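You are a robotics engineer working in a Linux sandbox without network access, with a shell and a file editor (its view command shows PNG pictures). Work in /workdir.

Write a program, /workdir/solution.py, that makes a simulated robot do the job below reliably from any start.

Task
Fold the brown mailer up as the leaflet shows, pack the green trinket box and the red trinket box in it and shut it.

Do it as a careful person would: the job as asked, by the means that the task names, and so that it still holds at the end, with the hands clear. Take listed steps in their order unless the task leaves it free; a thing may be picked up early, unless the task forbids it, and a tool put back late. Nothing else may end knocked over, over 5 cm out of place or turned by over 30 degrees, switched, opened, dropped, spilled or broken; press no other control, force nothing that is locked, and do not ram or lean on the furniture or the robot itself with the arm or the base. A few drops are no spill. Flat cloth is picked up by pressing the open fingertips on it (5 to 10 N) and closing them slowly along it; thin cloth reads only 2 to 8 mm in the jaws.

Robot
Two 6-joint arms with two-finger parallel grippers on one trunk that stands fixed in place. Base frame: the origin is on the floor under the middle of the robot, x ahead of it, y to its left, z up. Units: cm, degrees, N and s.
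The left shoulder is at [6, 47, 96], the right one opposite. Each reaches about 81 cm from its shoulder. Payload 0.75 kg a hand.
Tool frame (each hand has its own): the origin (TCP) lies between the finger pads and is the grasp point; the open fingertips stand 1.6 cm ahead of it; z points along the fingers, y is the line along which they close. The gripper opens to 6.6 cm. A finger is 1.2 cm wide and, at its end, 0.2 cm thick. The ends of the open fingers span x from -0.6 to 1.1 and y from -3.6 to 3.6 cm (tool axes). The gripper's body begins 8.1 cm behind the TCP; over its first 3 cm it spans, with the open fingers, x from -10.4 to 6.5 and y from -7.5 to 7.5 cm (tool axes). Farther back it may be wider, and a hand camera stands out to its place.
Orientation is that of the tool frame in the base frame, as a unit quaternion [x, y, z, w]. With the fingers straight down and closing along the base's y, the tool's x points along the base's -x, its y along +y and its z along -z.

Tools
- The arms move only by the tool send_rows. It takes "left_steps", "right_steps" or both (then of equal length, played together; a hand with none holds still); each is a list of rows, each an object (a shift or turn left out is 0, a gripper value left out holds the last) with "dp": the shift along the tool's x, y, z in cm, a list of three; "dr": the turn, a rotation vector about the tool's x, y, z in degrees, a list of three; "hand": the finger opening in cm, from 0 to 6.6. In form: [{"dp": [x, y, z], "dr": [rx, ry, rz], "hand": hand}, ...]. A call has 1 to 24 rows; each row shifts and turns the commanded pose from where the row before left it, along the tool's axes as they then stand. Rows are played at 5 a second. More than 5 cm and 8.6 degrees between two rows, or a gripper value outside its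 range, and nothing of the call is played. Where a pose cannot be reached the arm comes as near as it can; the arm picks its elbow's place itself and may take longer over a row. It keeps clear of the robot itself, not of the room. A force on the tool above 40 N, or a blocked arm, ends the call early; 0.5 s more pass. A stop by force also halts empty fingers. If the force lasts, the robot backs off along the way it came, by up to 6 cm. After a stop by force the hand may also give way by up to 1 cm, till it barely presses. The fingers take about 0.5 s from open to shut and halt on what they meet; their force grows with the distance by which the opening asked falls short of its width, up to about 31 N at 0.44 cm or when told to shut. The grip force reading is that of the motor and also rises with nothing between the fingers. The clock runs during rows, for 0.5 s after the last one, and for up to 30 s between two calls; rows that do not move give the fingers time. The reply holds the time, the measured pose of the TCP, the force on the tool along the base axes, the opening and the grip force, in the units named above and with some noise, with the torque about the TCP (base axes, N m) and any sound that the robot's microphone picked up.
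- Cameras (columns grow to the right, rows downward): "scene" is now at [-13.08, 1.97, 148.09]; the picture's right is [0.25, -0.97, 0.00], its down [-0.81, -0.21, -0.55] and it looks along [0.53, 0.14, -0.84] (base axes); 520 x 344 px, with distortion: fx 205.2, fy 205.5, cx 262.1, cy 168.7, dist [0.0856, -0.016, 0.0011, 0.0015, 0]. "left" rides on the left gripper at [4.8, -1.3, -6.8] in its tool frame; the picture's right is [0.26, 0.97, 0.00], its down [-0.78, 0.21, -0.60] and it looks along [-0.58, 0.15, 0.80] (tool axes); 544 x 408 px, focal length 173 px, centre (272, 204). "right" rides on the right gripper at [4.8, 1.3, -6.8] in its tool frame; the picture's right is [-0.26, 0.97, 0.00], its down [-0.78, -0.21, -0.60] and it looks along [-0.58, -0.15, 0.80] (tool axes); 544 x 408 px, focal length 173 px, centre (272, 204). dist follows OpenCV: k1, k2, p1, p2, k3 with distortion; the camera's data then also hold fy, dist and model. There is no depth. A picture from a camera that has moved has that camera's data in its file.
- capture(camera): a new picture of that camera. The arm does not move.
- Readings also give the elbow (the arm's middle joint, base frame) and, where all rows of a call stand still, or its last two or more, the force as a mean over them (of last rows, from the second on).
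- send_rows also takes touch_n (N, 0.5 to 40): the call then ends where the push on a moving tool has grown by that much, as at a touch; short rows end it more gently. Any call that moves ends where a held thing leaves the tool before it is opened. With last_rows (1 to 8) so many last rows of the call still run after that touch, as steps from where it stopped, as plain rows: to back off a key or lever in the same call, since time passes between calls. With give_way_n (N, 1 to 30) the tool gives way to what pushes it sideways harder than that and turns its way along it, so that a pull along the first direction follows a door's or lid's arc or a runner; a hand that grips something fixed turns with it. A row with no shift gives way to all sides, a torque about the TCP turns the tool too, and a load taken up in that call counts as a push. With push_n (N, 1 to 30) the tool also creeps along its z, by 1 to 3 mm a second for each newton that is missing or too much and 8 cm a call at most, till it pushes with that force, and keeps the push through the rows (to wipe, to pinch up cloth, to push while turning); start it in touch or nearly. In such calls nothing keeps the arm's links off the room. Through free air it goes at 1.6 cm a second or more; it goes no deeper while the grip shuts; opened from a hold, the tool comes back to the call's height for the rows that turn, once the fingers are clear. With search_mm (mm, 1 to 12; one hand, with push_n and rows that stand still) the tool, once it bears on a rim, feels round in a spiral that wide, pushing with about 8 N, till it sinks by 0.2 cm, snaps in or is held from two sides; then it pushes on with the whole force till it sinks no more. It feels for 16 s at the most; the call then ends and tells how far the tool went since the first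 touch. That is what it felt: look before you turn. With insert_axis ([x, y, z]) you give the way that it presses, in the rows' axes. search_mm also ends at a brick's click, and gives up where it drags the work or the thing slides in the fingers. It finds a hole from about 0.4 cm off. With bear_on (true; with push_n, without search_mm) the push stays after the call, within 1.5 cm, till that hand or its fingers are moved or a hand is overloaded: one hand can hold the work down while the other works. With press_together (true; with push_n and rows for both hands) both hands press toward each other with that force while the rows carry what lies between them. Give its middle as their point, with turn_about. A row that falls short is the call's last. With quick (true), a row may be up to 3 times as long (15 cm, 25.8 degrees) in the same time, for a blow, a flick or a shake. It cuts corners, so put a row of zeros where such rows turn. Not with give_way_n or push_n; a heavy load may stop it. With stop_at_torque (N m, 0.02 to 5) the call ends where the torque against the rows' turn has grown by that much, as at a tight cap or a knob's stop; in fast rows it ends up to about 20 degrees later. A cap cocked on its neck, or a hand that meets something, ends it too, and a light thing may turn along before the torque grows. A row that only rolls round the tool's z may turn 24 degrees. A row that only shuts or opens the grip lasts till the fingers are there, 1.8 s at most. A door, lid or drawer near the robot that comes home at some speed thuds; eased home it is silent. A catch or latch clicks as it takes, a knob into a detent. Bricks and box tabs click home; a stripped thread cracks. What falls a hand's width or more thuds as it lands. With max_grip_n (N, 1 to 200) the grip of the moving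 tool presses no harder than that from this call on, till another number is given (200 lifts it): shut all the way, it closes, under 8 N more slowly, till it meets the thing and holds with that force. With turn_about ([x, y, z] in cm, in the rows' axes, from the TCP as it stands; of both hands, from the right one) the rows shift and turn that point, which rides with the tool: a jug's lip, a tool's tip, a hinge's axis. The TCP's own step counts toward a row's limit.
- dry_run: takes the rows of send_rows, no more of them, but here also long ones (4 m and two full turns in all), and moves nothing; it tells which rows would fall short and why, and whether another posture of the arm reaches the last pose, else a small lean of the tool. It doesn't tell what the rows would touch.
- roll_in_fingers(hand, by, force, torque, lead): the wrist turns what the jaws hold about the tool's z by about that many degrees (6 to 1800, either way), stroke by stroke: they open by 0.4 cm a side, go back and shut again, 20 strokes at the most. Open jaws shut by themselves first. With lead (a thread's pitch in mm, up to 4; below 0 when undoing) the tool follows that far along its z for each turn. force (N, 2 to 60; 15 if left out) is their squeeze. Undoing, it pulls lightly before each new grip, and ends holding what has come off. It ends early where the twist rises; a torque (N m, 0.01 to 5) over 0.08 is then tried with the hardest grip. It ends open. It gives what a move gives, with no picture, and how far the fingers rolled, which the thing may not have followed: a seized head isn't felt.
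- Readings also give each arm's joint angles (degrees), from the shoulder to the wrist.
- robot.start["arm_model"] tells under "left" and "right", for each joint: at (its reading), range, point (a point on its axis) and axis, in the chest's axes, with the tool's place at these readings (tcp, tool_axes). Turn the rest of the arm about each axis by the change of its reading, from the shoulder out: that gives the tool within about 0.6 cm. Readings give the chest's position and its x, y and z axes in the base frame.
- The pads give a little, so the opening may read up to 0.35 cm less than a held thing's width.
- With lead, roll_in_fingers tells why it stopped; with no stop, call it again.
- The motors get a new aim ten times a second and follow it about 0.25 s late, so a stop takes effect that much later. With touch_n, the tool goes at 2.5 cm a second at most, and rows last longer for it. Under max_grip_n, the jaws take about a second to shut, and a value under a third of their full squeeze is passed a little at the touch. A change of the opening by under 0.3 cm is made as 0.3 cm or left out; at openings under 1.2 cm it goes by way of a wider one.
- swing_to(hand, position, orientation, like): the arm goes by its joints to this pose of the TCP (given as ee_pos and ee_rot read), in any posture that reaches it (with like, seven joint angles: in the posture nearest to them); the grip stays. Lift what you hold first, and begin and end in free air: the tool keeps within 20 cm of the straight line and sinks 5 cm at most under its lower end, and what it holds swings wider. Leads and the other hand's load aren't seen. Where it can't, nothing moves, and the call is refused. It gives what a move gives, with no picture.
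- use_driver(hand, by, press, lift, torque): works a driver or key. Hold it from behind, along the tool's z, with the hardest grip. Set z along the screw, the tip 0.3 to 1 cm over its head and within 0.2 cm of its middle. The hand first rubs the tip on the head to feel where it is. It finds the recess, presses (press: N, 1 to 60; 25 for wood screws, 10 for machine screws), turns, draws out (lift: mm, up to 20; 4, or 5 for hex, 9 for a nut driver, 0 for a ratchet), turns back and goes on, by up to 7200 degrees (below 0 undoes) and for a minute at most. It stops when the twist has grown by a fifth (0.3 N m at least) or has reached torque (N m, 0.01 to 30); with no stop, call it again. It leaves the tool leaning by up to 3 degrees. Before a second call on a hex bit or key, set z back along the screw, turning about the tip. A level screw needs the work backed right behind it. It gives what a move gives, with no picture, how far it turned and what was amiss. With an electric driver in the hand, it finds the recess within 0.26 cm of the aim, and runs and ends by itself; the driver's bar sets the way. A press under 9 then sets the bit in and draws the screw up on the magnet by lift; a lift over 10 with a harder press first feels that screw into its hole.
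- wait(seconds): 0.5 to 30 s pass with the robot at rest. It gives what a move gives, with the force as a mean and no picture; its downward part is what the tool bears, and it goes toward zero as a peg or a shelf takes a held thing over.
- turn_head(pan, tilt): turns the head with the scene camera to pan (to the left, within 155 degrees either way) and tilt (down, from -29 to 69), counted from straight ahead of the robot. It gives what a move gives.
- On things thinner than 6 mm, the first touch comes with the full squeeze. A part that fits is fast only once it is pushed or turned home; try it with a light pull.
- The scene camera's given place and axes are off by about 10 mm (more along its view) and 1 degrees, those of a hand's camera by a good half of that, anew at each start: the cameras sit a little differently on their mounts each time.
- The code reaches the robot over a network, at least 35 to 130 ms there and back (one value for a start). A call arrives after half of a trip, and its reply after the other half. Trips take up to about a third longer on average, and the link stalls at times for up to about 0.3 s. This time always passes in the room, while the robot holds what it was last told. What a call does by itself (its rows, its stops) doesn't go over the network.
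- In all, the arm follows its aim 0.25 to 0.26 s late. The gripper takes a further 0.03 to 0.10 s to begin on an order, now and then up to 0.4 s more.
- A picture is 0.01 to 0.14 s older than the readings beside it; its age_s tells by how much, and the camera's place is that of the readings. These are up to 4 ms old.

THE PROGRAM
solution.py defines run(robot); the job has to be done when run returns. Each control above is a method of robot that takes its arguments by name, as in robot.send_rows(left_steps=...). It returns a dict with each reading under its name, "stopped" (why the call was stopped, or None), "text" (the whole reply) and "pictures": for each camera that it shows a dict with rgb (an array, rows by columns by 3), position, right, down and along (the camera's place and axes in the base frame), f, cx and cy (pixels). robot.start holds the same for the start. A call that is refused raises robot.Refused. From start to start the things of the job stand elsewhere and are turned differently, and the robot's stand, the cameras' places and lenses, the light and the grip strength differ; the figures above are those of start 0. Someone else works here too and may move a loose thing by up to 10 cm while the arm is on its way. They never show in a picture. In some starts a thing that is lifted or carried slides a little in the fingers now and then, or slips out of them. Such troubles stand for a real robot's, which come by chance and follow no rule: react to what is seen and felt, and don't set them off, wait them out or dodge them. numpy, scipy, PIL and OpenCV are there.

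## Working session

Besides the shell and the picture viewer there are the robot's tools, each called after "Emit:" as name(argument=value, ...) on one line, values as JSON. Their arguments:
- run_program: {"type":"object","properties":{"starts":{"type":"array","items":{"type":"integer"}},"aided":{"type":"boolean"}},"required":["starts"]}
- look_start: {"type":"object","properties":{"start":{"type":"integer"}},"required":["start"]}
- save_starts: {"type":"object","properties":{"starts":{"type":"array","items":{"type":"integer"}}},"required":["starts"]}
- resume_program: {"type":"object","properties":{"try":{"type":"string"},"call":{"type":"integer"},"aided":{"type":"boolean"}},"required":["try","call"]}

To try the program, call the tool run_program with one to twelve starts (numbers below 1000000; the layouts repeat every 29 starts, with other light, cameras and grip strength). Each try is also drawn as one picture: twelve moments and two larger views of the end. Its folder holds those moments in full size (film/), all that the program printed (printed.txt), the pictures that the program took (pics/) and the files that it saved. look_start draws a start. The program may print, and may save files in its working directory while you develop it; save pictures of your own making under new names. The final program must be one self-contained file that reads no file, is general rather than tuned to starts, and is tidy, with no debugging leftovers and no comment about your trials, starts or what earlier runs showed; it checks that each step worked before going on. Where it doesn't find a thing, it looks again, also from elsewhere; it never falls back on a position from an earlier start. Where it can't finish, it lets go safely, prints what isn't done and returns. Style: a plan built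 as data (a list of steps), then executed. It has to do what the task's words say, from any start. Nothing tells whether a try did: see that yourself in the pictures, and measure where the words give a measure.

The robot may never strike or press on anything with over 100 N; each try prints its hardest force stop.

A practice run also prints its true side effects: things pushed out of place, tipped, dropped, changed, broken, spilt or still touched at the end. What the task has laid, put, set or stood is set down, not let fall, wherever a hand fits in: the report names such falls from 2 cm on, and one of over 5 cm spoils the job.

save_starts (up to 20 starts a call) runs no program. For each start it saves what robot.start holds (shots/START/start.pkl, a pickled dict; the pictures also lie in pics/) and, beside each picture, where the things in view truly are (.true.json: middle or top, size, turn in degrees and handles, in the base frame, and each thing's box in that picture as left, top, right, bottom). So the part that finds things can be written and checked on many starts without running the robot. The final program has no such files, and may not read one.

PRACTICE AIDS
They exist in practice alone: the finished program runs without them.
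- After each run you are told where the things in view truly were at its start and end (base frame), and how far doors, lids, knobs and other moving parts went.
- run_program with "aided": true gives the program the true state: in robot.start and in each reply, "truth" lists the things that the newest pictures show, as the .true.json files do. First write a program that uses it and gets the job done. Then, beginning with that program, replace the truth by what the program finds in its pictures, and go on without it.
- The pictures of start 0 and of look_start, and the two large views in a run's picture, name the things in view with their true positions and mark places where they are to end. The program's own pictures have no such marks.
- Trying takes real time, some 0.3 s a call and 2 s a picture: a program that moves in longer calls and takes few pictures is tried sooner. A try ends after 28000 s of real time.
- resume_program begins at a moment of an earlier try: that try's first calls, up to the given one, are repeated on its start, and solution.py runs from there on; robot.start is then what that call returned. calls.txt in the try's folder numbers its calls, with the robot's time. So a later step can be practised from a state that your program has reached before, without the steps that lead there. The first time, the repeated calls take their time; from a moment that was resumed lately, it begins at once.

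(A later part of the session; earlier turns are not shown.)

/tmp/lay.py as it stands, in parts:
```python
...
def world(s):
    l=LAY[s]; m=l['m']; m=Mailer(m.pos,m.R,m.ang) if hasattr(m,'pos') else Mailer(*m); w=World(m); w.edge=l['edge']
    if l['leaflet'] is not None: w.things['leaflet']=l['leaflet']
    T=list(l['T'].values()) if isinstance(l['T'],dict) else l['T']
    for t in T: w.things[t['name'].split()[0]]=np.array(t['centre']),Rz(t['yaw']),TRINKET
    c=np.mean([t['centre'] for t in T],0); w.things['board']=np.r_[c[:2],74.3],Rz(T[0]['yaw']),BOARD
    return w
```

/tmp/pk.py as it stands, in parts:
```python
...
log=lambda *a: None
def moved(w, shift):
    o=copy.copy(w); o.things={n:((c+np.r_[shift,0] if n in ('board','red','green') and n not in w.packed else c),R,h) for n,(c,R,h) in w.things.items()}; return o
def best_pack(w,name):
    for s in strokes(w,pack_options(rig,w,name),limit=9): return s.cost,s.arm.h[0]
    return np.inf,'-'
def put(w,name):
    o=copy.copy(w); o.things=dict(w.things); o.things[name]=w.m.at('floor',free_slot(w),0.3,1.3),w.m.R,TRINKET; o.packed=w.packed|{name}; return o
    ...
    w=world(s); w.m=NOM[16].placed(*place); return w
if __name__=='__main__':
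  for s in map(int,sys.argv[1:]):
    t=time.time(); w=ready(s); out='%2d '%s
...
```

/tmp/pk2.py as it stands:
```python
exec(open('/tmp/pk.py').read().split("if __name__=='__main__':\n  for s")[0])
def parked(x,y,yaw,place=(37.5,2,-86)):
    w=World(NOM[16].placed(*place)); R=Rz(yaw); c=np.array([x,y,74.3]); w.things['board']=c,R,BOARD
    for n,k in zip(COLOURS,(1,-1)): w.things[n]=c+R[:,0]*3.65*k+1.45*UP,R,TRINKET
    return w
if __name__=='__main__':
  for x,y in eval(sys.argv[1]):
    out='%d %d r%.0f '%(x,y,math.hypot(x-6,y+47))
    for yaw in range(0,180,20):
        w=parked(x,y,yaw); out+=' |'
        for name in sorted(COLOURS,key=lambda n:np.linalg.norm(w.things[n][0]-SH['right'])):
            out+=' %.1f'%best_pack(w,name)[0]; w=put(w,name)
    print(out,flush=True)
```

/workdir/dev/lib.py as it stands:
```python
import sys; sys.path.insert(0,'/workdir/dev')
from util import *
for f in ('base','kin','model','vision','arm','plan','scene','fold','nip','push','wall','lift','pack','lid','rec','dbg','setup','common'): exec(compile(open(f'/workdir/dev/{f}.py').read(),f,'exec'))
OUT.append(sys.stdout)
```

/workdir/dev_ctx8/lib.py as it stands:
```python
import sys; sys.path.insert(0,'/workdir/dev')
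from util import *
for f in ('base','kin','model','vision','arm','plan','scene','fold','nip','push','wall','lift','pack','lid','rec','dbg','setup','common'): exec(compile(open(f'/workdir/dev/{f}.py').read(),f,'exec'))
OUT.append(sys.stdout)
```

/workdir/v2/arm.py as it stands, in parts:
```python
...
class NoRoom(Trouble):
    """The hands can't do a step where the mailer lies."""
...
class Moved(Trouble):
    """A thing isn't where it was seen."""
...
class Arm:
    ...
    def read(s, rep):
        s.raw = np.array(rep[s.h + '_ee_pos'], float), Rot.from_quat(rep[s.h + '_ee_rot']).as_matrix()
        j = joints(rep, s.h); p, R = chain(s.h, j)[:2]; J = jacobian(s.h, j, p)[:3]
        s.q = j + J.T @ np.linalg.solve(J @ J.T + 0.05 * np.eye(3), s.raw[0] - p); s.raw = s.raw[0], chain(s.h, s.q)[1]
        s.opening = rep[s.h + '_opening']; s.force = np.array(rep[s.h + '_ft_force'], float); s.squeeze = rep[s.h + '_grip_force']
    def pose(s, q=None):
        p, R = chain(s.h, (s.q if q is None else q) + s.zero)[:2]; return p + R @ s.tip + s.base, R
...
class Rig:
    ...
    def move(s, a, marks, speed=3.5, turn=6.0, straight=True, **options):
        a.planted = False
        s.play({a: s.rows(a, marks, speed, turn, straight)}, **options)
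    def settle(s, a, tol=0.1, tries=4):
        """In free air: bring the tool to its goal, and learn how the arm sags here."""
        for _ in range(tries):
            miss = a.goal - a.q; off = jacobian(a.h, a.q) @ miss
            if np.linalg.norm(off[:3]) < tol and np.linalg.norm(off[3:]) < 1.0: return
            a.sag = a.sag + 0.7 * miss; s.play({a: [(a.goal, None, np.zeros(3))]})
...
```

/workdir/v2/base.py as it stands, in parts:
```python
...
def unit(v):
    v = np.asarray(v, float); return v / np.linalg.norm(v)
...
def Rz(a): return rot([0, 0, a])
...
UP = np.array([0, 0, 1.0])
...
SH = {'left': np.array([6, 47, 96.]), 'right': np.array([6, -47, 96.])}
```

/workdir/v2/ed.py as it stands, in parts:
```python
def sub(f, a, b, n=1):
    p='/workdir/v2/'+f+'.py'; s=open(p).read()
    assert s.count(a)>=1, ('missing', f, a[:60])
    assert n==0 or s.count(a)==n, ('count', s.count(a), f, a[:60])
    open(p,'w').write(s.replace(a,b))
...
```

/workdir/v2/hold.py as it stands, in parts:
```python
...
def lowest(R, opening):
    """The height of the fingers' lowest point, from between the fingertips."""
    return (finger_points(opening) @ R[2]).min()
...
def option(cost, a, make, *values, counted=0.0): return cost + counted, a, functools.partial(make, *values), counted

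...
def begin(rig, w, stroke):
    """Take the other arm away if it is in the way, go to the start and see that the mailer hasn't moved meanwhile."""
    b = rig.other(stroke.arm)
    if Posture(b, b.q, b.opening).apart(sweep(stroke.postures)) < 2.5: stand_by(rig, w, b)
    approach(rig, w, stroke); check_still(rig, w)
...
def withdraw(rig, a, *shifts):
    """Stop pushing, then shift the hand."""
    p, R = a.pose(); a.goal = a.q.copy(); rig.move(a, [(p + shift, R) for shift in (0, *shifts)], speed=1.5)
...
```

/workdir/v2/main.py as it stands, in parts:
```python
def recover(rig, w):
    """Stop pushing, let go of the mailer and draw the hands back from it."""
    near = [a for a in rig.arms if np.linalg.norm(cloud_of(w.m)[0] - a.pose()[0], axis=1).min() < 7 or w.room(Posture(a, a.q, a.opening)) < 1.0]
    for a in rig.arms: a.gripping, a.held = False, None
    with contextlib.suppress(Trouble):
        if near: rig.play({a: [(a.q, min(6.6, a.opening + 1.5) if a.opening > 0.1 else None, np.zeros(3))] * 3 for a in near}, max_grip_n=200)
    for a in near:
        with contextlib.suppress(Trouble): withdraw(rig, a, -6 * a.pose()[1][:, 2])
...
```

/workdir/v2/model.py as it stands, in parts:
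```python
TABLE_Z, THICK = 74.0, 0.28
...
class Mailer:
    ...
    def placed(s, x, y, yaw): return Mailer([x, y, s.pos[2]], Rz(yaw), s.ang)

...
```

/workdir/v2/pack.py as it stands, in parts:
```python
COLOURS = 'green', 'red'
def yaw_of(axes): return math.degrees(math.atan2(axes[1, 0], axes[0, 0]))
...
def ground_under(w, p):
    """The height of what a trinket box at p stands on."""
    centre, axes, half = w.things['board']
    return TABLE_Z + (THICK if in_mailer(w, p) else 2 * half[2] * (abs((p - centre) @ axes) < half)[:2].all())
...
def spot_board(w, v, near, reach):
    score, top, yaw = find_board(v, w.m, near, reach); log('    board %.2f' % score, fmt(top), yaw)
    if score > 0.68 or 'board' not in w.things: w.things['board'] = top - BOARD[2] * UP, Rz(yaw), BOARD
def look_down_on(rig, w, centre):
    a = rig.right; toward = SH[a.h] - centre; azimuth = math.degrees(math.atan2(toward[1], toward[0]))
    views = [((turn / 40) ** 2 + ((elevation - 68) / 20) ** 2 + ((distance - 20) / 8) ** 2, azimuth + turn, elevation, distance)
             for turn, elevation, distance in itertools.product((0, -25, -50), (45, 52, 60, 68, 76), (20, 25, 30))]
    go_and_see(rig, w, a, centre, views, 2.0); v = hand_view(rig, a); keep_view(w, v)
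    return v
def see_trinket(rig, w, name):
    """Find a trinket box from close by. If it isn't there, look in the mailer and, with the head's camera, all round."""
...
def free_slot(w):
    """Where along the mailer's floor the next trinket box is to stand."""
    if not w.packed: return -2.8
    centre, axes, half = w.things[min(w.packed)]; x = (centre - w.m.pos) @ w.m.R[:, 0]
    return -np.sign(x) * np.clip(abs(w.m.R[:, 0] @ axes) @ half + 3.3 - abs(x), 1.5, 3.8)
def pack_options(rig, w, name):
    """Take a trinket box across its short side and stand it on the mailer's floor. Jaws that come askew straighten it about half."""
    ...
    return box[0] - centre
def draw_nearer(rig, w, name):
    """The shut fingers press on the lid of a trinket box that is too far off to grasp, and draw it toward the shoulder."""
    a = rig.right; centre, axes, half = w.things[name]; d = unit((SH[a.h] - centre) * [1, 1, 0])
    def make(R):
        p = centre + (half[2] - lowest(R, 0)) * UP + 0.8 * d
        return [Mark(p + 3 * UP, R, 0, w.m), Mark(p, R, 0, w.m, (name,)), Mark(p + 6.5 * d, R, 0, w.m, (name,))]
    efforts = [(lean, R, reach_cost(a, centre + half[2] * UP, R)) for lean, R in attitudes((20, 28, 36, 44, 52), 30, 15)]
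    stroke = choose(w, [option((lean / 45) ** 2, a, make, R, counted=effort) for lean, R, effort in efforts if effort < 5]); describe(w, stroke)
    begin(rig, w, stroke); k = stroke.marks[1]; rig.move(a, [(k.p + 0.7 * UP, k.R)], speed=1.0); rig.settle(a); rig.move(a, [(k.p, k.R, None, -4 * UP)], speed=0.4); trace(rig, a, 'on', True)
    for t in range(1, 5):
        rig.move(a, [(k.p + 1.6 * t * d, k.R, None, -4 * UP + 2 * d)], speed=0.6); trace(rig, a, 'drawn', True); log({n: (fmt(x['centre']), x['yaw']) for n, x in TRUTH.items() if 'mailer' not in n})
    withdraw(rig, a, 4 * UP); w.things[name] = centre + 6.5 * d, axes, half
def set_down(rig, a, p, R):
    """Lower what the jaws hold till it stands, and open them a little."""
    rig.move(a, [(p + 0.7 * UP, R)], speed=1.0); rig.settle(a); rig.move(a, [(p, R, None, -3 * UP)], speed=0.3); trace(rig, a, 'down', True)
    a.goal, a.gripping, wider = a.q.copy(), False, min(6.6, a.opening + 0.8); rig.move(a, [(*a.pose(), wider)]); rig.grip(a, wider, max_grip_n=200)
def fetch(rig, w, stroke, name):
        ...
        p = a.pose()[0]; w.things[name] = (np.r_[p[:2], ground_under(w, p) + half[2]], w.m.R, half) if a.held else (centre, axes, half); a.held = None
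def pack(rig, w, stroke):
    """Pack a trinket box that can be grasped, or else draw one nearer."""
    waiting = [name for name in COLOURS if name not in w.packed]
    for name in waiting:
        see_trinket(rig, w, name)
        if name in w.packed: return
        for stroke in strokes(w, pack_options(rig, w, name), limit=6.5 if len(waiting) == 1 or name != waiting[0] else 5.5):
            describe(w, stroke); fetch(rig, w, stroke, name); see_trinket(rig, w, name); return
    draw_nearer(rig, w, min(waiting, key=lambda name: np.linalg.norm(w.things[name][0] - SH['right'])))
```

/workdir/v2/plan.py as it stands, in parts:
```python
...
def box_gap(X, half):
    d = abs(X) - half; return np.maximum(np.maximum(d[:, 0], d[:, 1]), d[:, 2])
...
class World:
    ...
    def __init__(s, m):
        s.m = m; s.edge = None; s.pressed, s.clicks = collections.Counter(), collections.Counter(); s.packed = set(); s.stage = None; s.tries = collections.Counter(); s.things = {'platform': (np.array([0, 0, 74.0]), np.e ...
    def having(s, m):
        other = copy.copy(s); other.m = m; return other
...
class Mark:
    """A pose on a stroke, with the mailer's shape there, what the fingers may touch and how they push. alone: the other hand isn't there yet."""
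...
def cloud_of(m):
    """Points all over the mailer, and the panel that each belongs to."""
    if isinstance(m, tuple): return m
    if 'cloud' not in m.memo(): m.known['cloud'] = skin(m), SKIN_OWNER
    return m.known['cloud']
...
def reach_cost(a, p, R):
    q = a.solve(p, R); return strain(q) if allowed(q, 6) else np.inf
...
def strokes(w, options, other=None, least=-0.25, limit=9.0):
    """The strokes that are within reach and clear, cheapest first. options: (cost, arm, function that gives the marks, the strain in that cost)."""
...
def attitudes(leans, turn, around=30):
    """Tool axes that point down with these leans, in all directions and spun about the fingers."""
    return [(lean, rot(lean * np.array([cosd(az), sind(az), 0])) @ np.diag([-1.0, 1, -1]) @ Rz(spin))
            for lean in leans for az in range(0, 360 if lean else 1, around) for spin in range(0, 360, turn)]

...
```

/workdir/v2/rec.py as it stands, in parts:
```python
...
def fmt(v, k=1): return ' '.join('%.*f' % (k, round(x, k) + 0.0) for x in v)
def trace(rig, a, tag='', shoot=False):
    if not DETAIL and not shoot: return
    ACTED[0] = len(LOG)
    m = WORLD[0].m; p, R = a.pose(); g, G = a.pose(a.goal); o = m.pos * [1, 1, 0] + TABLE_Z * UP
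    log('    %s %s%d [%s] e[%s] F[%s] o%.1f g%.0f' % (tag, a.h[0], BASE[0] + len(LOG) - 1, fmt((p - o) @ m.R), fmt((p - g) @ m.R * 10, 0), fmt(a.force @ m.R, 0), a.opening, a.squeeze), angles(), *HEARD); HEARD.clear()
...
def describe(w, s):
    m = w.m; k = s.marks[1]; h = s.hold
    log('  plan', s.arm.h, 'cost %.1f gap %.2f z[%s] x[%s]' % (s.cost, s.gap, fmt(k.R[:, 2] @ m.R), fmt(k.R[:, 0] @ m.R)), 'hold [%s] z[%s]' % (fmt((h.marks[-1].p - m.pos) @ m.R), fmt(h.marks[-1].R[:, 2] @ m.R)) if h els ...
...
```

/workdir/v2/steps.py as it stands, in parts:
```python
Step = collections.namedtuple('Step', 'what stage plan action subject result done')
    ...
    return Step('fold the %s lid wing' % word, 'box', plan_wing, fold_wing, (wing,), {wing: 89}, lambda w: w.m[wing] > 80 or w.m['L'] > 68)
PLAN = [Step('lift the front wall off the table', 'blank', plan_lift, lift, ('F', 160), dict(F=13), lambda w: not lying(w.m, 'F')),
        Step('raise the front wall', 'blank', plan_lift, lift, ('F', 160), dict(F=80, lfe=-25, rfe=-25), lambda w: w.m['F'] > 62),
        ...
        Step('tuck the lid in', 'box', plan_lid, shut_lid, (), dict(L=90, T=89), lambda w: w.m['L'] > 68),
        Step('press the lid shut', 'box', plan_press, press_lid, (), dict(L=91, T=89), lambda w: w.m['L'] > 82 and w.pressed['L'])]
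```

```bash
cd /workdir && sed -i 's/if not w.packed: return -2.8/if not w.packed: return 2.8/' v2/pack.py && cat v2/lib.py && (OMP_NUM_THREADS=1 timeout 570 python3 /tmp/pk2.py "[(52,-14),(55,-17),(58,-20),(54,-12),(57,-15)]" > /tmp/c1.txt 2>&1 &  OMP_NUM_THREADS=1 timeout 570 python3 /tmp/pk2.py "[(53,-19),(56,-22),(50,-16),(52,-22)]" > /tmp/c2.txt 2>&1; wait); cat /tmp/c1.txt /tmp/c2.txt
```

```text
import sys,time; sys.path.insert(0,'/workdir/v2')
from util import *
for f in open('/workdir/v2/PARTS').read().split():
    try: src=open(f'/workdir/v2/{f}.py').read()
    except FileNotFoundError: continue
    exec(compile(src,f'/workdir/v2/{f}.py','exec'))
OUT.append(sys.stdout)
52 -14 r57  | 2.9 3.1 | 4.4 2.4 | 4.4 3.1 | 1.8 inf | 1.8 3.4 | 1.9 2.0 | 3.4 3.8 | inf 5.9 | inf 4.0
55 -17 r57  | 1.8 3.4 | 2.8 2.1 | 2.9 2.1 | 1.8 2.1 | 1.8 1.4 | 2.1 1.8 | 3.8 2.9 | 4.0 6.9 | 2.1 5.0
58 -20 r59  | 1.9 3.7 | 1.8 2.5 | 1.8 1.4 | 1.8 1.4 | 1.8 1.4 | 2.2 1.8 | 1.7 4.1 | 2.6 7.9 | 2.8 6.0
54 -12 r59  | inf 7.1 | 3.4 4.5 | 4.4 4.2 | 2.9 inf | 1.8 4.6 | 1.9 3.1 | 3.4 2.8 | inf inf | inf inf
57 -15 r60  | 3.1 7.7 | 1.9 3.8 | 3.3 3.1 | 2.9 2.6 | 1.8 1.6 | 2.0 1.8 | 3.8 2.9 | 3.8 inf | inf inf
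53 -19 r55  | 1.8 1.6 | 3.3 1.9 | 1.8 2.3 | 1.8 1.4 | 1.8 1.4 | 2.1 1.8 | 3.8 3.0 | 3.0 3.0 | 1.8 2.2
56 -22 r56  | 1.8 2.1 | 1.8 1.4 | 1.8 1.4 | 1.8 1.4 | 1.8 1.4 | 2.2 1.8 | 1.6 4.2 | 2.6 4.0 | 1.8 3.1
50 -16 r54  | 3.3 1.5 | 4.4 1.8 | 1.8 4.0 | 1.8 3.4 | 1.8 1.9 | 2.0 3.1 | 3.7 inf | 4.1 2.7 | 3.8 1.9
52 -22 r52  | 1.8 1.4 | 1.8 1.8 | 1.8 1.8 | 1.8 1.4 | 1.8 1.4 | 2.1 1.8 | 1.6 3.0 | 2.4 1.8 | 1.8 1.4
```

```bash
cd /workdir && cat v2/arm.py v2/hold.py | cut -c1-250
```

```text
TIP = np.array([0.38, 0, 1.51])
STIFF = np.radians([75, 275, 235, 52, 190, 25])
class Trouble(Exception):
    """A step can't go on as planned."""
class NoRoom(Trouble):
    """The hands can't do a step where the mailer lies."""
class NoWay(Trouble):
    """An arm finds no free way."""
class Slipped(Trouble):
    """What the jaws held has left them."""
class Lost(Exception):
    """The mailer can't be made out in the pictures."""
class Moved(Trouble):
    """A thing isn't where it was seen."""
def jacobian(h, q, point=None):
    p, R, ax, pt = chain(h, q); p = p + R @ TIP if point is None else point
    return np.vstack([np.cross(ax, p - pt).T * math.pi / 180, ax.T])

def wrench(force=None, at=(0, 0, 0), moment=0.0):
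    """Force and moment about the point between the fingertips, for a force that acts that far from it."""
    force = np.zeros(3) if force is None else np.asarray(force, float)
    return force if len(force) == 6 else np.r_[force, np.cross(at, force) + moment]

class Arm:
    """One arm. Its poses are true poses of the point between the fingertips."""
    def __init__(s, h):
        s.h = h; s.zero = np.zeros(6); s.base = np.zeros(3); s.tip = TIP.copy(); s.cam_p = CAM_P[h]; s.cam_R = CAM_R[h]
        s.band = np.array([0.28, 0.7, 0.26, 0.2, 0.18, 0.28]); s.planted = s.gripping = False; s.held = None; s.sag = np.zeros(6); s.side = np.zeros(6); s.load = np.zeros(3)
    def read(s, rep):
        s.raw = np.array(rep[s.h + '_ee_pos'], float), Rot.from_quat(rep[s.h + '_ee_rot']).as_matrix()
        j = joints(rep, s.h); p, R = chain(s.h, j)[:2]; J = jacobian(s.h, j, p)[:3]
        s.q = j + J.T @ np.linalg.solve(J @ J.T + 0.05 * np.eye(3), s.raw[0] - p); s.raw = s.raw[0], chain(s.h, s.q)[1]
        s.opening = rep[s.h + '_opening']; s.force = np.array(rep[s.h + '_ft_force'], float); s.squeeze = rep[s.h + '_grip_force']
    def pose(s, q=None):
        p, R = chain(s.h, (s.q if q is None else q) + s.zero)[:2]; return p + R @ s.tip + s.base, R
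    def solve(s, p, R):
        q = ik(s.h, np.asarray(p) - R @ s.tip - s.base, R); return None if q is None else q - s.zero
    def camera(s, q=None):
        p, R = s.pose(q); return p + R @ (s.cam_p - TIP), R @ s.cam_R
    def give(s, q, load):
        return jacobian(s.h, q).T @ (load * np.repeat([180 / math.pi, 1], 3)) / 100 / STIFF
    def aims(s, path, loads):
        """Joint commands that make up for sag and friction and press with the given loads."""
        out, side, last = [], s.side.copy(), s.q
        for q, load in zip(path, loads):
            side = np.clip(side + (q - last) / 0.08, -1, 1) * (not s.planted); last, s.load = q, wrench(load)
            out.append(q + s.give(q, s.load) + s.sag + s.band * side)
        s.side, s.goal = side, last
        return out

class Rig:
    """The robot, seen as two calibrated arms."""
    def __init__(s, robot):
        s.robot = robot; s.clicks = 0; s.head = None; s.left, s.right = s.arms = Arm('left'), Arm('right'); s.take(robot.start)
        for a in s.arms: s.sync(a)
    def other(s, a): return s.arms[a is s.left]
    def take(s, rep):
        s.clicks += sum(line.count('click') for line in rep.get('text', '').splitlines() if 'heard' in line)
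        if 'left_ee_pos' in rep:
            for a in s.arms: a.read(rep)
        record(s, rep)
        return rep
    def sync(s, a):
        a.cmd, a.goal, a.side, a.load = a.raw, a.q.copy(), np.zeros(6), np.zeros(3)
    def swing(s, a, q):
        p, R = chain(a.h, q)[:2]
        s.take(s.robot.swing_to(hand=a.h, position=p.tolist(), orientation=Rot.from_matrix(R).as_quat().tolist(), like=[q[0], q[1], 0, *q[2:]]))
        s.sync(a); a.cmd, a.goal = (p, R), np.array(q, float)
    def script(s, aims):
        """The rows of one call toward the first of these aims, each with the number of its aim. aims: [{arm: (position, axes, opening)}]."""
        script = []
        for i, aim in enumerate(aims):
            gaps = {a: (p - a.cmd[0], rv(R @ a.cmd[1].T)) for a, (p, R, _) in aim.items()}
            parts = math.ceil(max(max(np.linalg.norm(d) / 4.9, np.linalg.norm(w) / 8.4, 0.1) for d, w in gaps.values()))
            if len(script) + parts > 24: break
            for _ in range(parts):
                script.append((i, {}))
                for a, (d, w) in gaps.items():
                    pos, R = a.cmd; a.cmd = pos + d / parts, rot(w / parts) @ R
                    script[-1][1][a] = row = {'dp': (R.T @ d / parts).tolist(), 'dr': (R.T @ w / parts).tolist()}
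                    if aim[a][2] is not None: row['hand'] = float(np.clip(aim[a][2], 0, 6.6))
            for a in aim: a.cmd = aim[a][:2]
        return script
    def play(s, plans, **options):
        """plans: {arm: [(joints, opening or None, load)]}, one entry for each row. A flap that leaves a hand which only pushes it doesn't end them."""
        aims = [{} for _ in range(max(map(len, plans.values())))]; patience = 4
        for a, plan in plans.items():
            joints, openings, loads = zip(*plan, *[(plan[-1][0], None, plan[-1][2])] * (len(aims) - len(plan)))
            for aim, q, opening in zip(aims, a.aims(joints, loads), openings): aim[a] = *chain(a.h, q)[:2], opening
        while aims:
            resting = {a: (*a.cmd, None) for a in s.arms}; script = s.script(aims)
            rep = s.take(s.robot.send_rows(**{a.h + '_steps': [rows[a] for _, rows in script] for a in aims[0]}, **options))
            stop = rep['stopped'] or ''; short = [a for a in aims[0] if any(k.startswith(a.h + ' hand out of reach') for k in rep)]; slipped = 'held thing left' in stop
            if stop or short: log('STOP', stop[:80], [v for k, v in rep.items() if 'out of reach' in k])
            if slipped and patience and not any(a.gripping and a.h + ' hand' in stop for a in s.arms):
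                row = re.search(r'row (\d+)', stop); patience -= 1
                aims = [{**resting, **aim} for aim in aims[script[min(int(row[1]) if row else 24, len(script)) - 1][0]:]]
                for a in s.arms: a.cmd = a.raw
            elif stop or short:
                for a in s.arms if stop else short: s.sync(a)
                raise (Slipped if slipped else Trouble)(stop or 'a pose is out of reach')
            else: aims = aims[script[-1][0] + 1:]
    def rows(s, a, marks, speed=3.5, turn=6.0, straight=True):
        """Rows through the marks (position, axes[, opening[, load]]), straight or by the joints."""
        out, q0, load0 = [], a.goal, wrench(a.load)
        for mark in marks:
            p, R, opening, load = (*mark, None, None)[:4]; load = wrench(load)
            q1 = a.solve(p, R); p0, R0 = a.pose(q0); w = rv(R @ R0.T)
            if q1 is None: raise Trouble('a pose is out of reach')
            if straight:
                n = max(1, math.ceil(max(np.linalg.norm(p - p0) / speed, np.linalg.norm(w) / turn, np.linalg.norm((load - load0)[:3]) / 4) - 1e-6))
                path = [a.solve(p0 + (p - p0) * t, rot(w * t) @ R0) for t in np.arange(1, n + 1) / n]
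                if any(q is None for q in path): raise Trouble('a path is out of reach')
            else:
                path = s.blend(a, q0, q1, speed, turn); n = len(path)
            out += [(q, opening if i == 0 else None, load0 + (load - load0) * (i + 1) / n) for i, q in enumerate(path)]
            q0, load0 = q1, load
        return out
    def blend(s, a, q0, q1, speed=3.5, turn=6.0):
        poses = [a.pose(q0 + (q1 - q0) * t) for t in np.linspace(0, 1, 9)]
        n = max(1, math.ceil(8 * max(max(np.linalg.norm(u[0] - v[0]) / speed, np.linalg.norm(rv(u[1].T @ v[1])) / turn) for u, v in zip(poses, poses[1:]))))
        return [q0 + (q1 - q0) * (i + 1) / n for i in range(n)]
    def move(s, a, marks, speed=3.5, turn=6.0, straight=True, **options):
        a.planted = False
        s.play({a: s.rows(a, marks, speed, turn, straight)}, **options)
    def settle(s, a, tol=0.1, tries=4):
        """In free air: bring the tool to its goal, and learn how the arm sags here."""
        for _ in range(tries):
            miss = a.goal - a.q; off = jacobian(a.h, a.q) @ miss
            if np.linalg.norm(off[:3]) < tol and np.linalg.norm(off[3:]) < 1.0: return
            a.sag = a.sag + 0.7 * miss; s.play({a: [(a.goal, None, np.zeros(3))]})
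    def press(s, a, load, opening=None, **options):
        """Bear with this load on what the fingers touch now."""
        a.goal, a.planted = a.q.copy(), True
        s.play({a: s.rows(a, [(*a.pose(), opening, load)])}, **options)
    def grip(s, a, opening, **options):
        s.play({a: [(a.goal, opening, a.load), (a.goal, None, a.load)]}, **options)
    def picture(s, name): return s.take(s.robot.capture(camera=name))['pictures'][name]

CREASE = {'F': 16.1, 'B': 16.1, 'L': 14.4, 'T': 13.4, 'e': 4.8, 'o': 11.3, 't': 10.7, 'i': 10.7, 'w': 10.1}
def hand_of(name): return -1 if name[0] == 'l' else 1
def springs_to(angle): return max(0.0, 0.58 * (angle - 13))
def moment(name, angle, rest):
    """What it takes (N cm) to bend a crease to that angle from where it rests."""
    peak = 15 + max(rest, 0) / 0.58
    return CREASE[name[-1]] * (1.4 + 0.002 * angle) * min(1.0, max(0.0, angle - rest) / (peak - rest))
def bending_force(m, shape, names, point, helped=0.0, softness=1.0):
    """The force at a point that holds these creases of the mailer in that shape."""
    _, _, axes, pivots = shape.frames(); levers = np.array([np.cross(axes[IDX[n]], point - pivots[IDX[n]]) for n in names])
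    need = np.array([moment(n, shape[n], m[n]) for n in names]) - helped
    return np.linalg.solve(levers.T @ levers + softness * np.eye(3), levers.T @ need)
def lowest(R, opening):
    """The height of the fingers' lowest point, from between the fingertips."""
    return (finger_points(opening) @ R[2]).min()
def bearing(shape, panel, x, y, R, opening=0.0, finger=0):
    """Where the hand is when a finger bears on the panel's outer face at (x, y)."""
    A, t = (v[IDX[panel]] for v in shape.frames()[:2]); p = A @ [x, y, 0] + t - R[:, 1] * finger * opening / 2
    P = finger_points(round(opening, 1)); P = (p + P[P[:, 1] * finger >= 0] @ R.T - t) @ A
    u = np.clip((P[:, :2] + [21, 13]) * 20, 0, 839).astype(int); on = LABELS[u[:, 1], u[:, 0]] == IDX[panel]
    return p - A[:, 2] * (P[on, 2].max(initial=0) + THICK / 2)
def option(cost, a, make, *values, counted=0.0): return cost + counted, a, functools.partial(make, *values), counted

def finger_holds(a, m, cloud, spots):
    """The shut fingers bear on the floor, or on the top of a finished side wall. spots: (cost, x, y)."""
    def make(p, R, touch):
        p = p - lowest(R, 0) * UP
        return [Mark(p + 2.5 * UP - 0.5 * R[:, 2], R, 0, m, alone=True), Mark(p, R, 0, cloud, touch)]
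    for cost, x, y in spots:
        on_wall = abs(x) > 7.5; p = m.at('floor', x, y, 5.55 if on_wall else THICK / 2)
        touch = [n for n in NAMES if n[0] == 'lr'[x > 0] and n[1] != 'w'] if on_wall else ('floor', 'B', 'table')
        for lean, R in attitudes((0, 14, 28), 180) if on_wall else attitudes((0, 14, 28, 42), 45):
            R = m.R @ R; effort = reach_cost(a, p, R)
            if effort < 3: yield option(cost + (lean / (30 if on_wall else 45)) ** 2, a, make, p, R, touch, counted=effort)
def wall_holds(a, m, cloud, spots):
    """The jaws take the front wall from above and press it down. spots: (cost, x)."""
    upright = m.copy(F=max(m['F'], 87))
    def make(x, R):
        p = m.at('F', x, -9.0)
        return [Mark(p - 4 * R[:, 2], R, 2.6, m, alone=True), Mark(p, R, 2.6, m, ('F',), alone=True), Mark(upright.at('F', x, -9.0), R, 0.3, cloud, ('F',))]
    for (cost, x), side, out, flip in itertools.product(spots, (0, 15, -15, 30, -30, 42, -42), (0, 10), (1, -1)):
        yield option(cost + (side / 40) ** 2 + out / 30, a, make, x, m.R @ rot([out, 0, 0]) @ rot([0, side, 0]) @ frame(-UP, y=[0, flip, 0]))
def holds(m, floor=(), wall=()):
    def options(a, stroke):
        cloud = joined([k.m for k in stroke.marks]); return [*finger_holds(a, m, cloud, floor), *wall_holds(a, m, cloud, wall)]
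    return options

def stand_by(rig, w, a, margin=1.5):
    p = np.array([30, 3 - 39 * SIGN[a.h], 105.0]); travel(rig, w, a, a.solve(p, stance(a.h, p, 5, 0, 0)), margin=margin)
def stance(h, p, lean, swing, spin):
    """Tool axes at p: leaning away from the shoulder, swung to the left of that, and spun about the fingers."""
    d = np.asarray(p) - SH[h]
    return Rz(math.degrees(math.atan2(d[1], d[0]))) @ rot([swing, -lean, 0]) @ np.diag([-1.0, 1, -1]) @ Rz(spin)
def approach(rig, w, stroke):
    """Bring the hand to the start of its stroke."""
    a = stroke.arm; travel(rig, w, a, stroke.postures[0].q, stroke.marks[0].opening); rig.settle(a, 0.15)
def begin(rig, w, stroke):
    """Take the other arm away if it is in the way, go to the start and see that the mailer hasn't moved meanwhile."""
    b = rig.other(stroke.arm)
    if Posture(b, b.q, b.opening).apart(sweep(stroke.postures)) < 2.5: stand_by(rig, w, b)
    approach(rig, w, stroke); check_still(rig, w)
def bear_down(rig, a, force):
    load = force
    for _ in range(3):
        rig.press(a, -load * UP)
        if abs(a.force[2] - force) < 3: break
        load = min(force + 10, load + 0.8 * (force - a.force[2]))
def take(rig, a, mark):
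    """Go in with open jaws and shut them."""
    rig.move(a, [mark], speed=1.2); rig.settle(a); rig.grip(a, 0, max_grip_n=200); a.gripping = True
def hold_down(rig, w, hold, force):
    a, last = hold.arm, hold.marks[-1]; begin(rig, w, hold)
    if len(hold.marks) == 2: rig.move(a, [(last.p + 0.7 * UP, last.R)], speed=0.8)
    else: take(rig, a, hold.marks[1])
    rig.move(a, [(last.p, last.R, None, -6 * UP)], speed=0.4); bear_down(rig, a, force); trace(rig, a, 'hold')
def withdraw(rig, a, *shifts):
    """Stop pushing, then shift the hand."""
    p, R = a.pose(); a.goal = a.q.copy(); rig.move(a, [(p + shift, R) for shift in (0, *shifts)], speed=1.5)
def release(rig, a, opening, distance):
    """Open the jaws where they are and draw them back."""
    a.goal, a.gripping = a.q.copy(), False; rig.move(a, [(*a.pose(), opening)]); rig.grip(a, opening); withdraw(rig, a, -distance * a.pose()[1][:, 2])
def let_go(rig, hold):
    if len(hold.marks) == 2: withdraw(rig, hold.arm, 3 * UP)
    else: release(rig, hold.arm, 2.6, np.linalg.norm(hold.marks[0].p - hold.marks[1].p) + 0.5)
def beside(rig, w, stroke, options):
    """With the mailer held: see where it lies now, fit the stroke to that and go to its start."""
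    glance(rig, w); stroke = choose_beside(rig, w, stroke.arm, options(w.m)); describe(w, stroke); approach(rig, w, stroke)
    return stroke.marks

def between(a, marks):
    """Steps through the marks, with the jaws moving a little at a time."""
    steps = []
    for k in marks:
        p, R, opening, load = steps[-1] if steps else (*a.pose(a.goal), a.opening, wrench(a.load)); turn = rv(k.R @ R.T)
        n = 0 if k.opening is None else math.ceil(abs(k.opening - opening) / 0.6 - 0.3)
        steps += [(p + (k.p - p) * t, rot(turn * t) @ R, opening + (k.opening - opening) * t, load + (wrench(k.load) - load) * t) for t in np.arange(1, n) / max(n, 1)]
        steps.append((k.p, k.R, k.opening, wrench(k.load)))
    return steps
def braced(b, load):
    """A row in which the holding arm leans against the other one's push."""
    return b.goal, None, np.r_[-0.6 * load[:2], b.load[2]]
def stretched(rows, n): return [rows[((i + 1) * len(rows) - 1) // n] for i in range(n)]
def pushing(mark, load): return Mark(mark.p, mark.R, mark.opening, mark.m, load=load)
def gripping(marks): return [Mark(k.p, k.R, None, k.m, load=k.load) for k in marks]
def follow(rig, a, marks, most, extra=(0, 0, 0), holder=None, holder_marks=None, **options):
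    """Go through the marks; where the hand lags, it pushes harder, by up to most newtons. Returns that extra force."""
    a.planted = False
    for i, k in enumerate(marks):
        plans = {a: rig.rows(a, between(a, [pushing(k, wrench(k.load) + wrench(extra))]), 0.8)}
        if holder_marks: plans[holder] = stretched(rig.rows(holder, [holder_marks[i]], 0.3), len(plans[a]))
        elif holder: plans[holder] = [braced(holder, load) for _, _, load in plans[a]]
        rig.play(plans, **options); trace(rig, a, 'f x[%s]' % fmt(np.array(extra) @ WORLD[0].m.R, 0), k is marks[-1]); lag = k.p - a.pose()[0]
        if np.linalg.norm(lag) > 3.5 or (k.opening and a.opening > k.opening + 0.3 and a.squeeze > 14): raise Trouble('the %s hand is held up' % a.h)
        J = jacobian(a.h, a.q)[:3] * 180 / math.pi; soft = J @ (J.T / np.degrees(STIFF)[:, None]) / 100
        extra = extra + 0.6 * np.linalg.solve(soft + 0.05 * np.eye(3), lag); extra *= min(1, most / (np.linalg.norm(extra) + 1e-9))
    return extra
def ease_back(rig, a, marks, holder):
    """Go back through the marks with a fading push, so that the flap doesn't snap."""
    rows = rig.rows(a, between(a, [pushing(k, k.load * ramp(-i, 1 - len(marks), 1)) for i, k in enumerate(marks[::-1])]), 1.5)
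    rig.play({a: rows, holder: [braced(holder, load) for _, _, load in rows]})
```

```bash
cd /workdir && cat > v2/board.py <<'EOF'

PARKING = np.array([51.5, -21.5])
SHIFTS = np.array(list(itertools.product(np.arange(-30, 31.0), np.arange(-36, 25.0), [0])))
def riders(w, name):
    """What goes along when a thing is slid: the board with all that stands on it, or a trinket box alone."""
    carried = ['board'] + [colour for colour in COLOURS if ground_under(w, w.things[colour][0]) > TABLE_Z + 0.5]
    return carried if name in carried else [name]
def berth(w, names, shift):
    """How far these things keep from the mailer and from the other loose things while they are slid."""
    grid = np.array(list(itertools.product(np.linspace(-1, 1, 5), np.linspace(-1, 1, 5), [-0.8])))
    X = np.vstack([cloud_of(w.m)[0]] + [centre + grid * half @ axes.T for name, (centre, axes, half) in w.things.items() if name in ('board', *COLOURS) and name not in names])
    return min(box_gap((X - centre - t * shift) @ axes * [1, 1, 0.5], half).min() for centre, axes, half in map(w.things.get, names) for t in np.linspace(0, 1, 7))
def way_to_park(w, names):
    """The shift that brings the trinket boxes nearest to where they are easy to grasp, and leaves them well on the table."""
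    point, normal = w.edge; least = min(1.0, berth(w, names, np.zeros(3)) - 0.2)
    inside = np.min([(w.things[name][0] + SHIFTS - point) @ normal - (5 if name == 'board' else 3.5) for name in names], 0)
    off = np.max([np.linalg.norm((w.things[name][0] + SHIFTS)[:, :2] - PARKING, axis=1) for name in names[1:] or names], 0)
    shifts = SHIFTS[np.argsort(off + 0.15 * np.linalg.norm(SHIFTS, axis=1) + 100 * (inside < 0))[:200]]
    return next((shift for shift in shifts if berth(w, names, shift) > least), np.zeros(3))
def slide_options(rig, w, names, shift, turn):
    pivot = w.things[names[0]][0]; steps = np.linspace(0, 1, math.ceil(np.linalg.norm(shift) / 4) + 1)
    def make(spot, R):
        marks = [Mark(pivot + t * shift + Rz(t * turn) @ (spot - pivot) - lowest(R, 0) * UP, Rz(t * turn) @ R, 0, w.m) for t in steps]
        return [Mark(marks[0].p + 3 * UP, R, 0, w.m), *marks]
    for a, (centre, _, half), share, (lean, R) in itertools.product(rig.arms, map(w.things.get, names[1:] or names), (0, 0.6), attitudes((0, 15, 28, 38, 46), 45)):
        spot = centre + half[2] * UP + share * min(half[:2]) * unit((SH[a.h] - centre) * [1, 1, 0])
        effort = max(reach_cost(a, spot, R), reach_cost(a, spot + shift, Rz(turn) @ R))
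        if effort < 4: yield option((lean / 35) ** 2 + share + abs(np.cross(spot - pivot, unit(shift))[2]) / 8, a, make, spot, R, counted=effort)
def slide_things(rig, w, names, shift, turn=0.0):
    """The shut fingers press on the top of one of these things and slide them, as far as the hand gets in one go."""
    bare = w.having(w.m); bare.things = {name: box for name, box in w.things.items() if name not in names}
    for share in (1, 0.7, 0.4):
        for stroke in strokes(bare, slide_options(rig, w, names, share * shift, share * turn)):
            a, (first, *rest) = stroke.arm, stroke.marks[1:]; describe(w, stroke); begin(rig, w, stroke)
            rig.move(a, [(first.p + 0.7 * UP, first.R)], speed=1.0); rig.settle(a); rig.move(a, [(first.p, first.R, None, -5.5 * UP)], speed=0.4); trace(rig, a, 'on', True)
            if abs(a.pose()[0][2] - first.p[2]) > 0.6: raise Moved('the fingers did not land on it')
            rig.move(a, [(k.p, k.R, None, 2.2 * unit(shift) - 5.5 * UP) for k in rest], speed=0.8, turn=3); trace(rig, a, 'drawn', True); withdraw(rig, a, 4 * UP)
            for name in names:
                centre, axes, half = w.things[name]; w.things[name] = centre + share * shift, Rz(share * turn) @ axes, half
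            return
    raise NoRoom('the hands cannot slide the ' + names[0])
def park(rig, w, stroke):
    """Slide the board to where it is out of the mailer's way and the trinket boxes are within easy reach."""
    w.board_home = w.board_home or w.things['board']; names = riders(w, 'board'); shift = way_to_park(w, names); log('    park', fmt(shift))
    try:
        if np.linalg.norm(shift) > 2.5: slide_things(rig, w, names, shift)
    except Moved: recover(rig, w)
    for name in COLOURS: see_trinket(rig, w, name)
    w.parked = np.linalg.norm(way_to_park(w, riders(w, 'board'))) <= 2.5
def board_astray(w):
    """The shift and the turn that would take the board back to where it was."""
    (centre, axes, _), (home, home_axes, _) = w.things['board'], w.board_home
    return (home - centre) * [1, 1, 0], (yaw_of(home_axes @ axes.T) + 45) % 90 - 45
def board_is_back(w):
    shift, turn = board_astray(w); return np.linalg.norm(shift) < 3.2 and abs(turn) < 15
def see_board(rig, w): spot_board(w, look_down_on(rig, w, w.things['board'][0]), w.things['board'][0], 7)
def put_back(rig, w, stroke):
    """Slide the empty board back, keeping it off the mailer."""
    see_board(rig, w); shift, turn = board_astray(w); log('    astray', fmt(shift), turn)
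    if board_is_back(w): return
    shift = max(shift + SHIFTS[np.linalg.norm(SHIFTS, axis=1) < 2.3], key=lambda other: min(berth(w, ['board'], other), 1.2) - 0.2 * np.linalg.norm(other - shift))
    slide_things(rig, w, ['board'], shift, turn); see_board(rig, w); log('    astray', *board_astray(w))
EOF
python3 - <<'EOF'
exec(open('/workdir/v2/ed.py').read())
print(open('/workdir/v2/ed.py').read()); print(open('/workdir/v2/PARTS').read())
import re
s=open('/workdir/v2/pack.py').read()
i=s.index('def draw_nearer'); j=s.index('def set_down'); s=s[:i]+s[j:]
i=s.index('def pack(rig'); s=s[:i]+'''def pack(rig, w, stroke):
    """Pack a trinket box that can be grasped, or else draw one nearer."""
    waiting = sorted(set(COLOURS) - w.packed, key=lambda name: np.linalg.norm(w.things[name][0] - SH['right']))
    for limit in (5.5, 9.0):
        for name in waiting:
            see_trinket(rig, w, name)
            if name in w.packed: return
            for stroke in strokes(w, pack_options(rig, w, name), limit=limit):
                describe(w, stroke); fetch(rig, w, stroke, name); see_trinket(rig, w, name); return
        for names in (riders(w, name) for name in waiting):
            shift = way_to_park(w, names); log('    nearer', names, fmt(shift))
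            if np.linalg.norm(shift) > 1.5: return slide_things(rig, w, names, shift)
    raise NoRoom('the trinket boxes are out of reach')
'''
open('/workdir/v2/pack.py','w').write(s)
p=open('/workdir/v2/PARTS').read(); open('/workdir/v2/PARTS','w').write(p.replace('pack ','pack board '))
sub('plan',"s.packed = set(); s.stage = None;","s.packed = set(); s.stage = s.board_home = None; s.parked = False;")
sub('steps',"PLAN = [Step('lift the front","PLAN = [Step('draw the board aside', None, None, park, (), {}, lambda w: w.parked or w.tries['draw the board aside'] > 2),\n        Step('lift the front")
sub('steps',"lambda w: w.m['L'] > 82 and w.pressed['L'])]","lambda w: w.m['L'] > 82 and w.pressed['L']),\n        Step('put the board back', 'box', None, put_back, (), {}, lambda w: w.board_home and board_is_back(w))]")
EOF
cat v2/PARTS; cat > /tmp/bd.py <<'EOF'
exec(open('/tmp/pk.py').read().split("if __name__=='__main__':\n  for s")[0])
def first(w,names,shift):
    bare = w.having(w.m); bare.things = {name: box for name, box in w.things.items() if name not in names}
    for share in (1,.7,.4):
        for st in strokes(bare, slide_options(rig,w,names,share*shift,0)): return '%s%.1f x%.1f l%.0f'%(st.arm.h[0],st.cost,share,math.degrees(math.acos(-st.marks[1].R[2,2])))
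for s in map(int,sys.argv[1:]):
    t=time.time(); w=world(s); names=riders(w,'board'); shift=way_to_park(w,names); home=w.things['board']
    out='%2d %s %s %s'%(s,fmt(shift[:2],0),fmt((home[0]+shift)[:2],0),first(w,names,shift)); w=moved(w,shift[:2]); t1=time.time()-t
    w.m=NOM[17].placed(37.5,2,-86)
    for name in sorted(COLOURS,key=lambda n:np.linalg.norm(w.things[n][0]-SH['right'])):
        out+=' %.1f'%best_pack(w,name)[0]; w=put(w,name)
    w.m=NOM[-1].placed(37.5,2,-86); shift=-shift
    sh = max(shift + SHIFTS[np.linalg.norm(SHIFTS, axis=1) < 2.3], key=lambda other: min(berth(w, ['board'], other), 1.2) - 0.2 * np.linalg.norm(other - shift))
    print(out,'back',fmt((sh-shift)[:2],0),'%.1f'%berth(w,['board'],sh),first(w,['board'],sh),'%.0fs %.0fs'%(t1,time.time()-t),flush=True)
EOF
(OMP_NUM_THREADS=1 timeout 570 python3 /tmp/bd.py 0 1 2 3 4 5 6 7 8 9 10 11 12 13 14 > /tmp/c1.txt 2>&1 &  OMP_NUM_THREADS=1 timeout 570 python3 /tmp/bd.py 15 16 17 18 19 20 21 22 23 24 25 26 27 28 > /tmp/c2.txt 2>&1; wait); cat /tmp/c1.txt /tmp/c2.txt
```

```text
def sub(f, a, b, n=1):
    p='/workdir/v2/'+f+'.py'; s=open(p).read()
    assert s.count(a)>=1, ('missing', f, a[:60])
    assert n==0 or s.count(a)==n, ('count', s.count(a), f, a[:60])
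    open(p,'w').write(s.replace(a,b))
def func(f, name, text):
    """replace a top-level def"""
    import re
    p='/workdir/v2/'+f+'.py'; L=open(p).read().split('\n'); i=[k for k,l in enumerate(L) if l.startswith('def %s('%name) or l.startswith('class %s'%name+':') or l.startswith('class %s('%name)]; assert len(i)==1,(name,i); i=i[0]; j=i+1
    while j<len(L) and (L[j].startswith(' ') or L[j]=='' and j+1<len(L) and L[j+1].startswith(' ')): j+=1
    L[i:j]=text.strip('\n').split('\n') if text.strip() else []; open(p,'w').write('\n'.join(L))

base kin model vision arm calib plan scene hold fold lid shift pack sight track steps main rec

base kin model vision arm calib plan scene hold fold lid shift pack board sight track steps main rec
 0 -11 -7 52 -20 r0.2 x1.0 l15 2.9 1.8 back 0 0 8.6 r1.7 x1.0 l15 0s 2s
 1 3 -16 53 -16 r0.6 x1.0 l15 2.9 3.4 back 0 0 -0.3 r1.8 x1.0 l28 0s 2s
 2 -7 -16 52 -21 r1.2 x1.0 l28 1.8 1.8 back 0 0 5.4 r2.1 x1.0 l28 0s 1s
 3 -9 -9 52 -22 r0.2 x1.0 l15 1.8 2.1 back 0 0 10.2 r1.6 x1.0 l28 0s 1s
 4 -2 -10 56 -18 r0.2 x1.0 l15 1.8 1.4 back 0 0 8.4 r1.5 x1.0 l28 0s 1s
 5 -9 -1 55 -18 r0.5 x1.0 l15 2.9 2.3 back 0 0 10.5 r1.6 x1.0 l28 0s 1s
 6 -7 -6 53 -17 r0.5 x1.0 l15 1.8 2.3 back 0 0 4.0 r1.6 x1.0 l28 0s 1s
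 7 -7 -7 52 -21 r0.6 x1.0 l15 1.8 2.4 back 0 0 8.8 r1.1 x1.0 l15 0s 1s
 8 -7 -9 54 -20 r0.9 x1.0 l15 2.4 1.8 back 0 0 5.5 r1.6 x1.0 l28 0s 1s
 9 -3 -12 57 -19 r0.7 x1.0 l28 1.9 1.5 back 0 0 7.7 r1.8 x1.0 l28 0s 1s
10 -6 -22 55 -18 r2.4 x1.0 l46 1.8 2.6 back 0 0 4.6 r4.7 x1.0 l46 0s 1s
11 -2 -9 57 -19 r0.3 x1.0 l15 1.9 1.7 back 0 0 6.6 r1.5 x1.0 l28 0s 1s
12 2 -10 57 -18 r0.4 x1.0 l15 1.8 1.4 back 0 0 4.9 r1.1 x1.0 l15 0s 1s
13 -6 -14 55 -21 r1.0 x1.0 l28 2.2 1.8 back 0 0 5.5 r2.3 x1.0 l38 0s 1s
14 -7 -6 55 -16 r0.4 x1.0 l15 1.8 2.7 back 0 0 5.5 r1.9 x1.0 l28 0s 1s
15 0 -11 53 -21 r0.4 x1.0 l15 3.2 3.0 back 0 -1 1.5 r1.1 x1.0 l15 0s 1s
16 -1 -14 53 -19 r0.2 x1.0 l15 1.8 1.5 back 0 0 4.0 r1.4 x1.0 l15 0s 1s
17 -11 -9 53 -21 r1.0 x1.0 l28 1.8 1.4 back 0 0 6.3 r2.3 x1.0 l15 0s 1s
18 -8 -3 55 -17 r0.3 x1.0 l15 2.9 2.4 back 0 0 9.5 r1.8 x1.0 l15 0s 2s
19 1 -14 53 -17 r0.6 x1.0 l15 2.9 2.1 back 2 0 0.6 r1.6 x1.0 l28 0s 2s
20 -6 -10 53 -20 r0.5 x1.0 l15 2.0 1.8 back 0 0 4.8 r1.6 x1.0 l28 0s 1s
21 -11 -6 51 -20 r0.3 x1.0 l15 3.7 1.7 back 0 0 7.2 r1.6 x1.0 l28 0s 2s
22 -11 -9 52 -21 r1.4 x1.0 l28 3.4 3.0 back 0 0 8.0 r2.0 x1.0 l15 0s 2s
23 -4 -11 53 -18 r0.6 x1.0 l15 1.8 2.4 back 0 0 5.1 r1.6 x1.0 l28 0s 1s
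24 -7 -13 53 -22 r0.2 x1.0 l15 1.8 1.4 back 0 0 8.7 r1.7 x1.0 l28 0s 1s
25 -5 -18 51 -21 r0.3 x1.0 l15 1.8 1.4 back 0 0 3.8 r1.7 x1.0 l28 0s 1s
26 -6 -14 53 -21 r1.0 x1.0 l28 2.9 1.8 back 0 0 4.1 r1.7 x1.0 l28 0s 1s
27 4 -18 56 -20 r0.2 x1.0 l15 2.3 1.8 back 1 0 1.5 r1.5 x1.0 l28 0s 1s
28 -4 -11 52 -21 r0.6 x1.0 l15 1.8 2.5 back 0 0 3.8 r1.1 x1.0 l15 0s 1s
```

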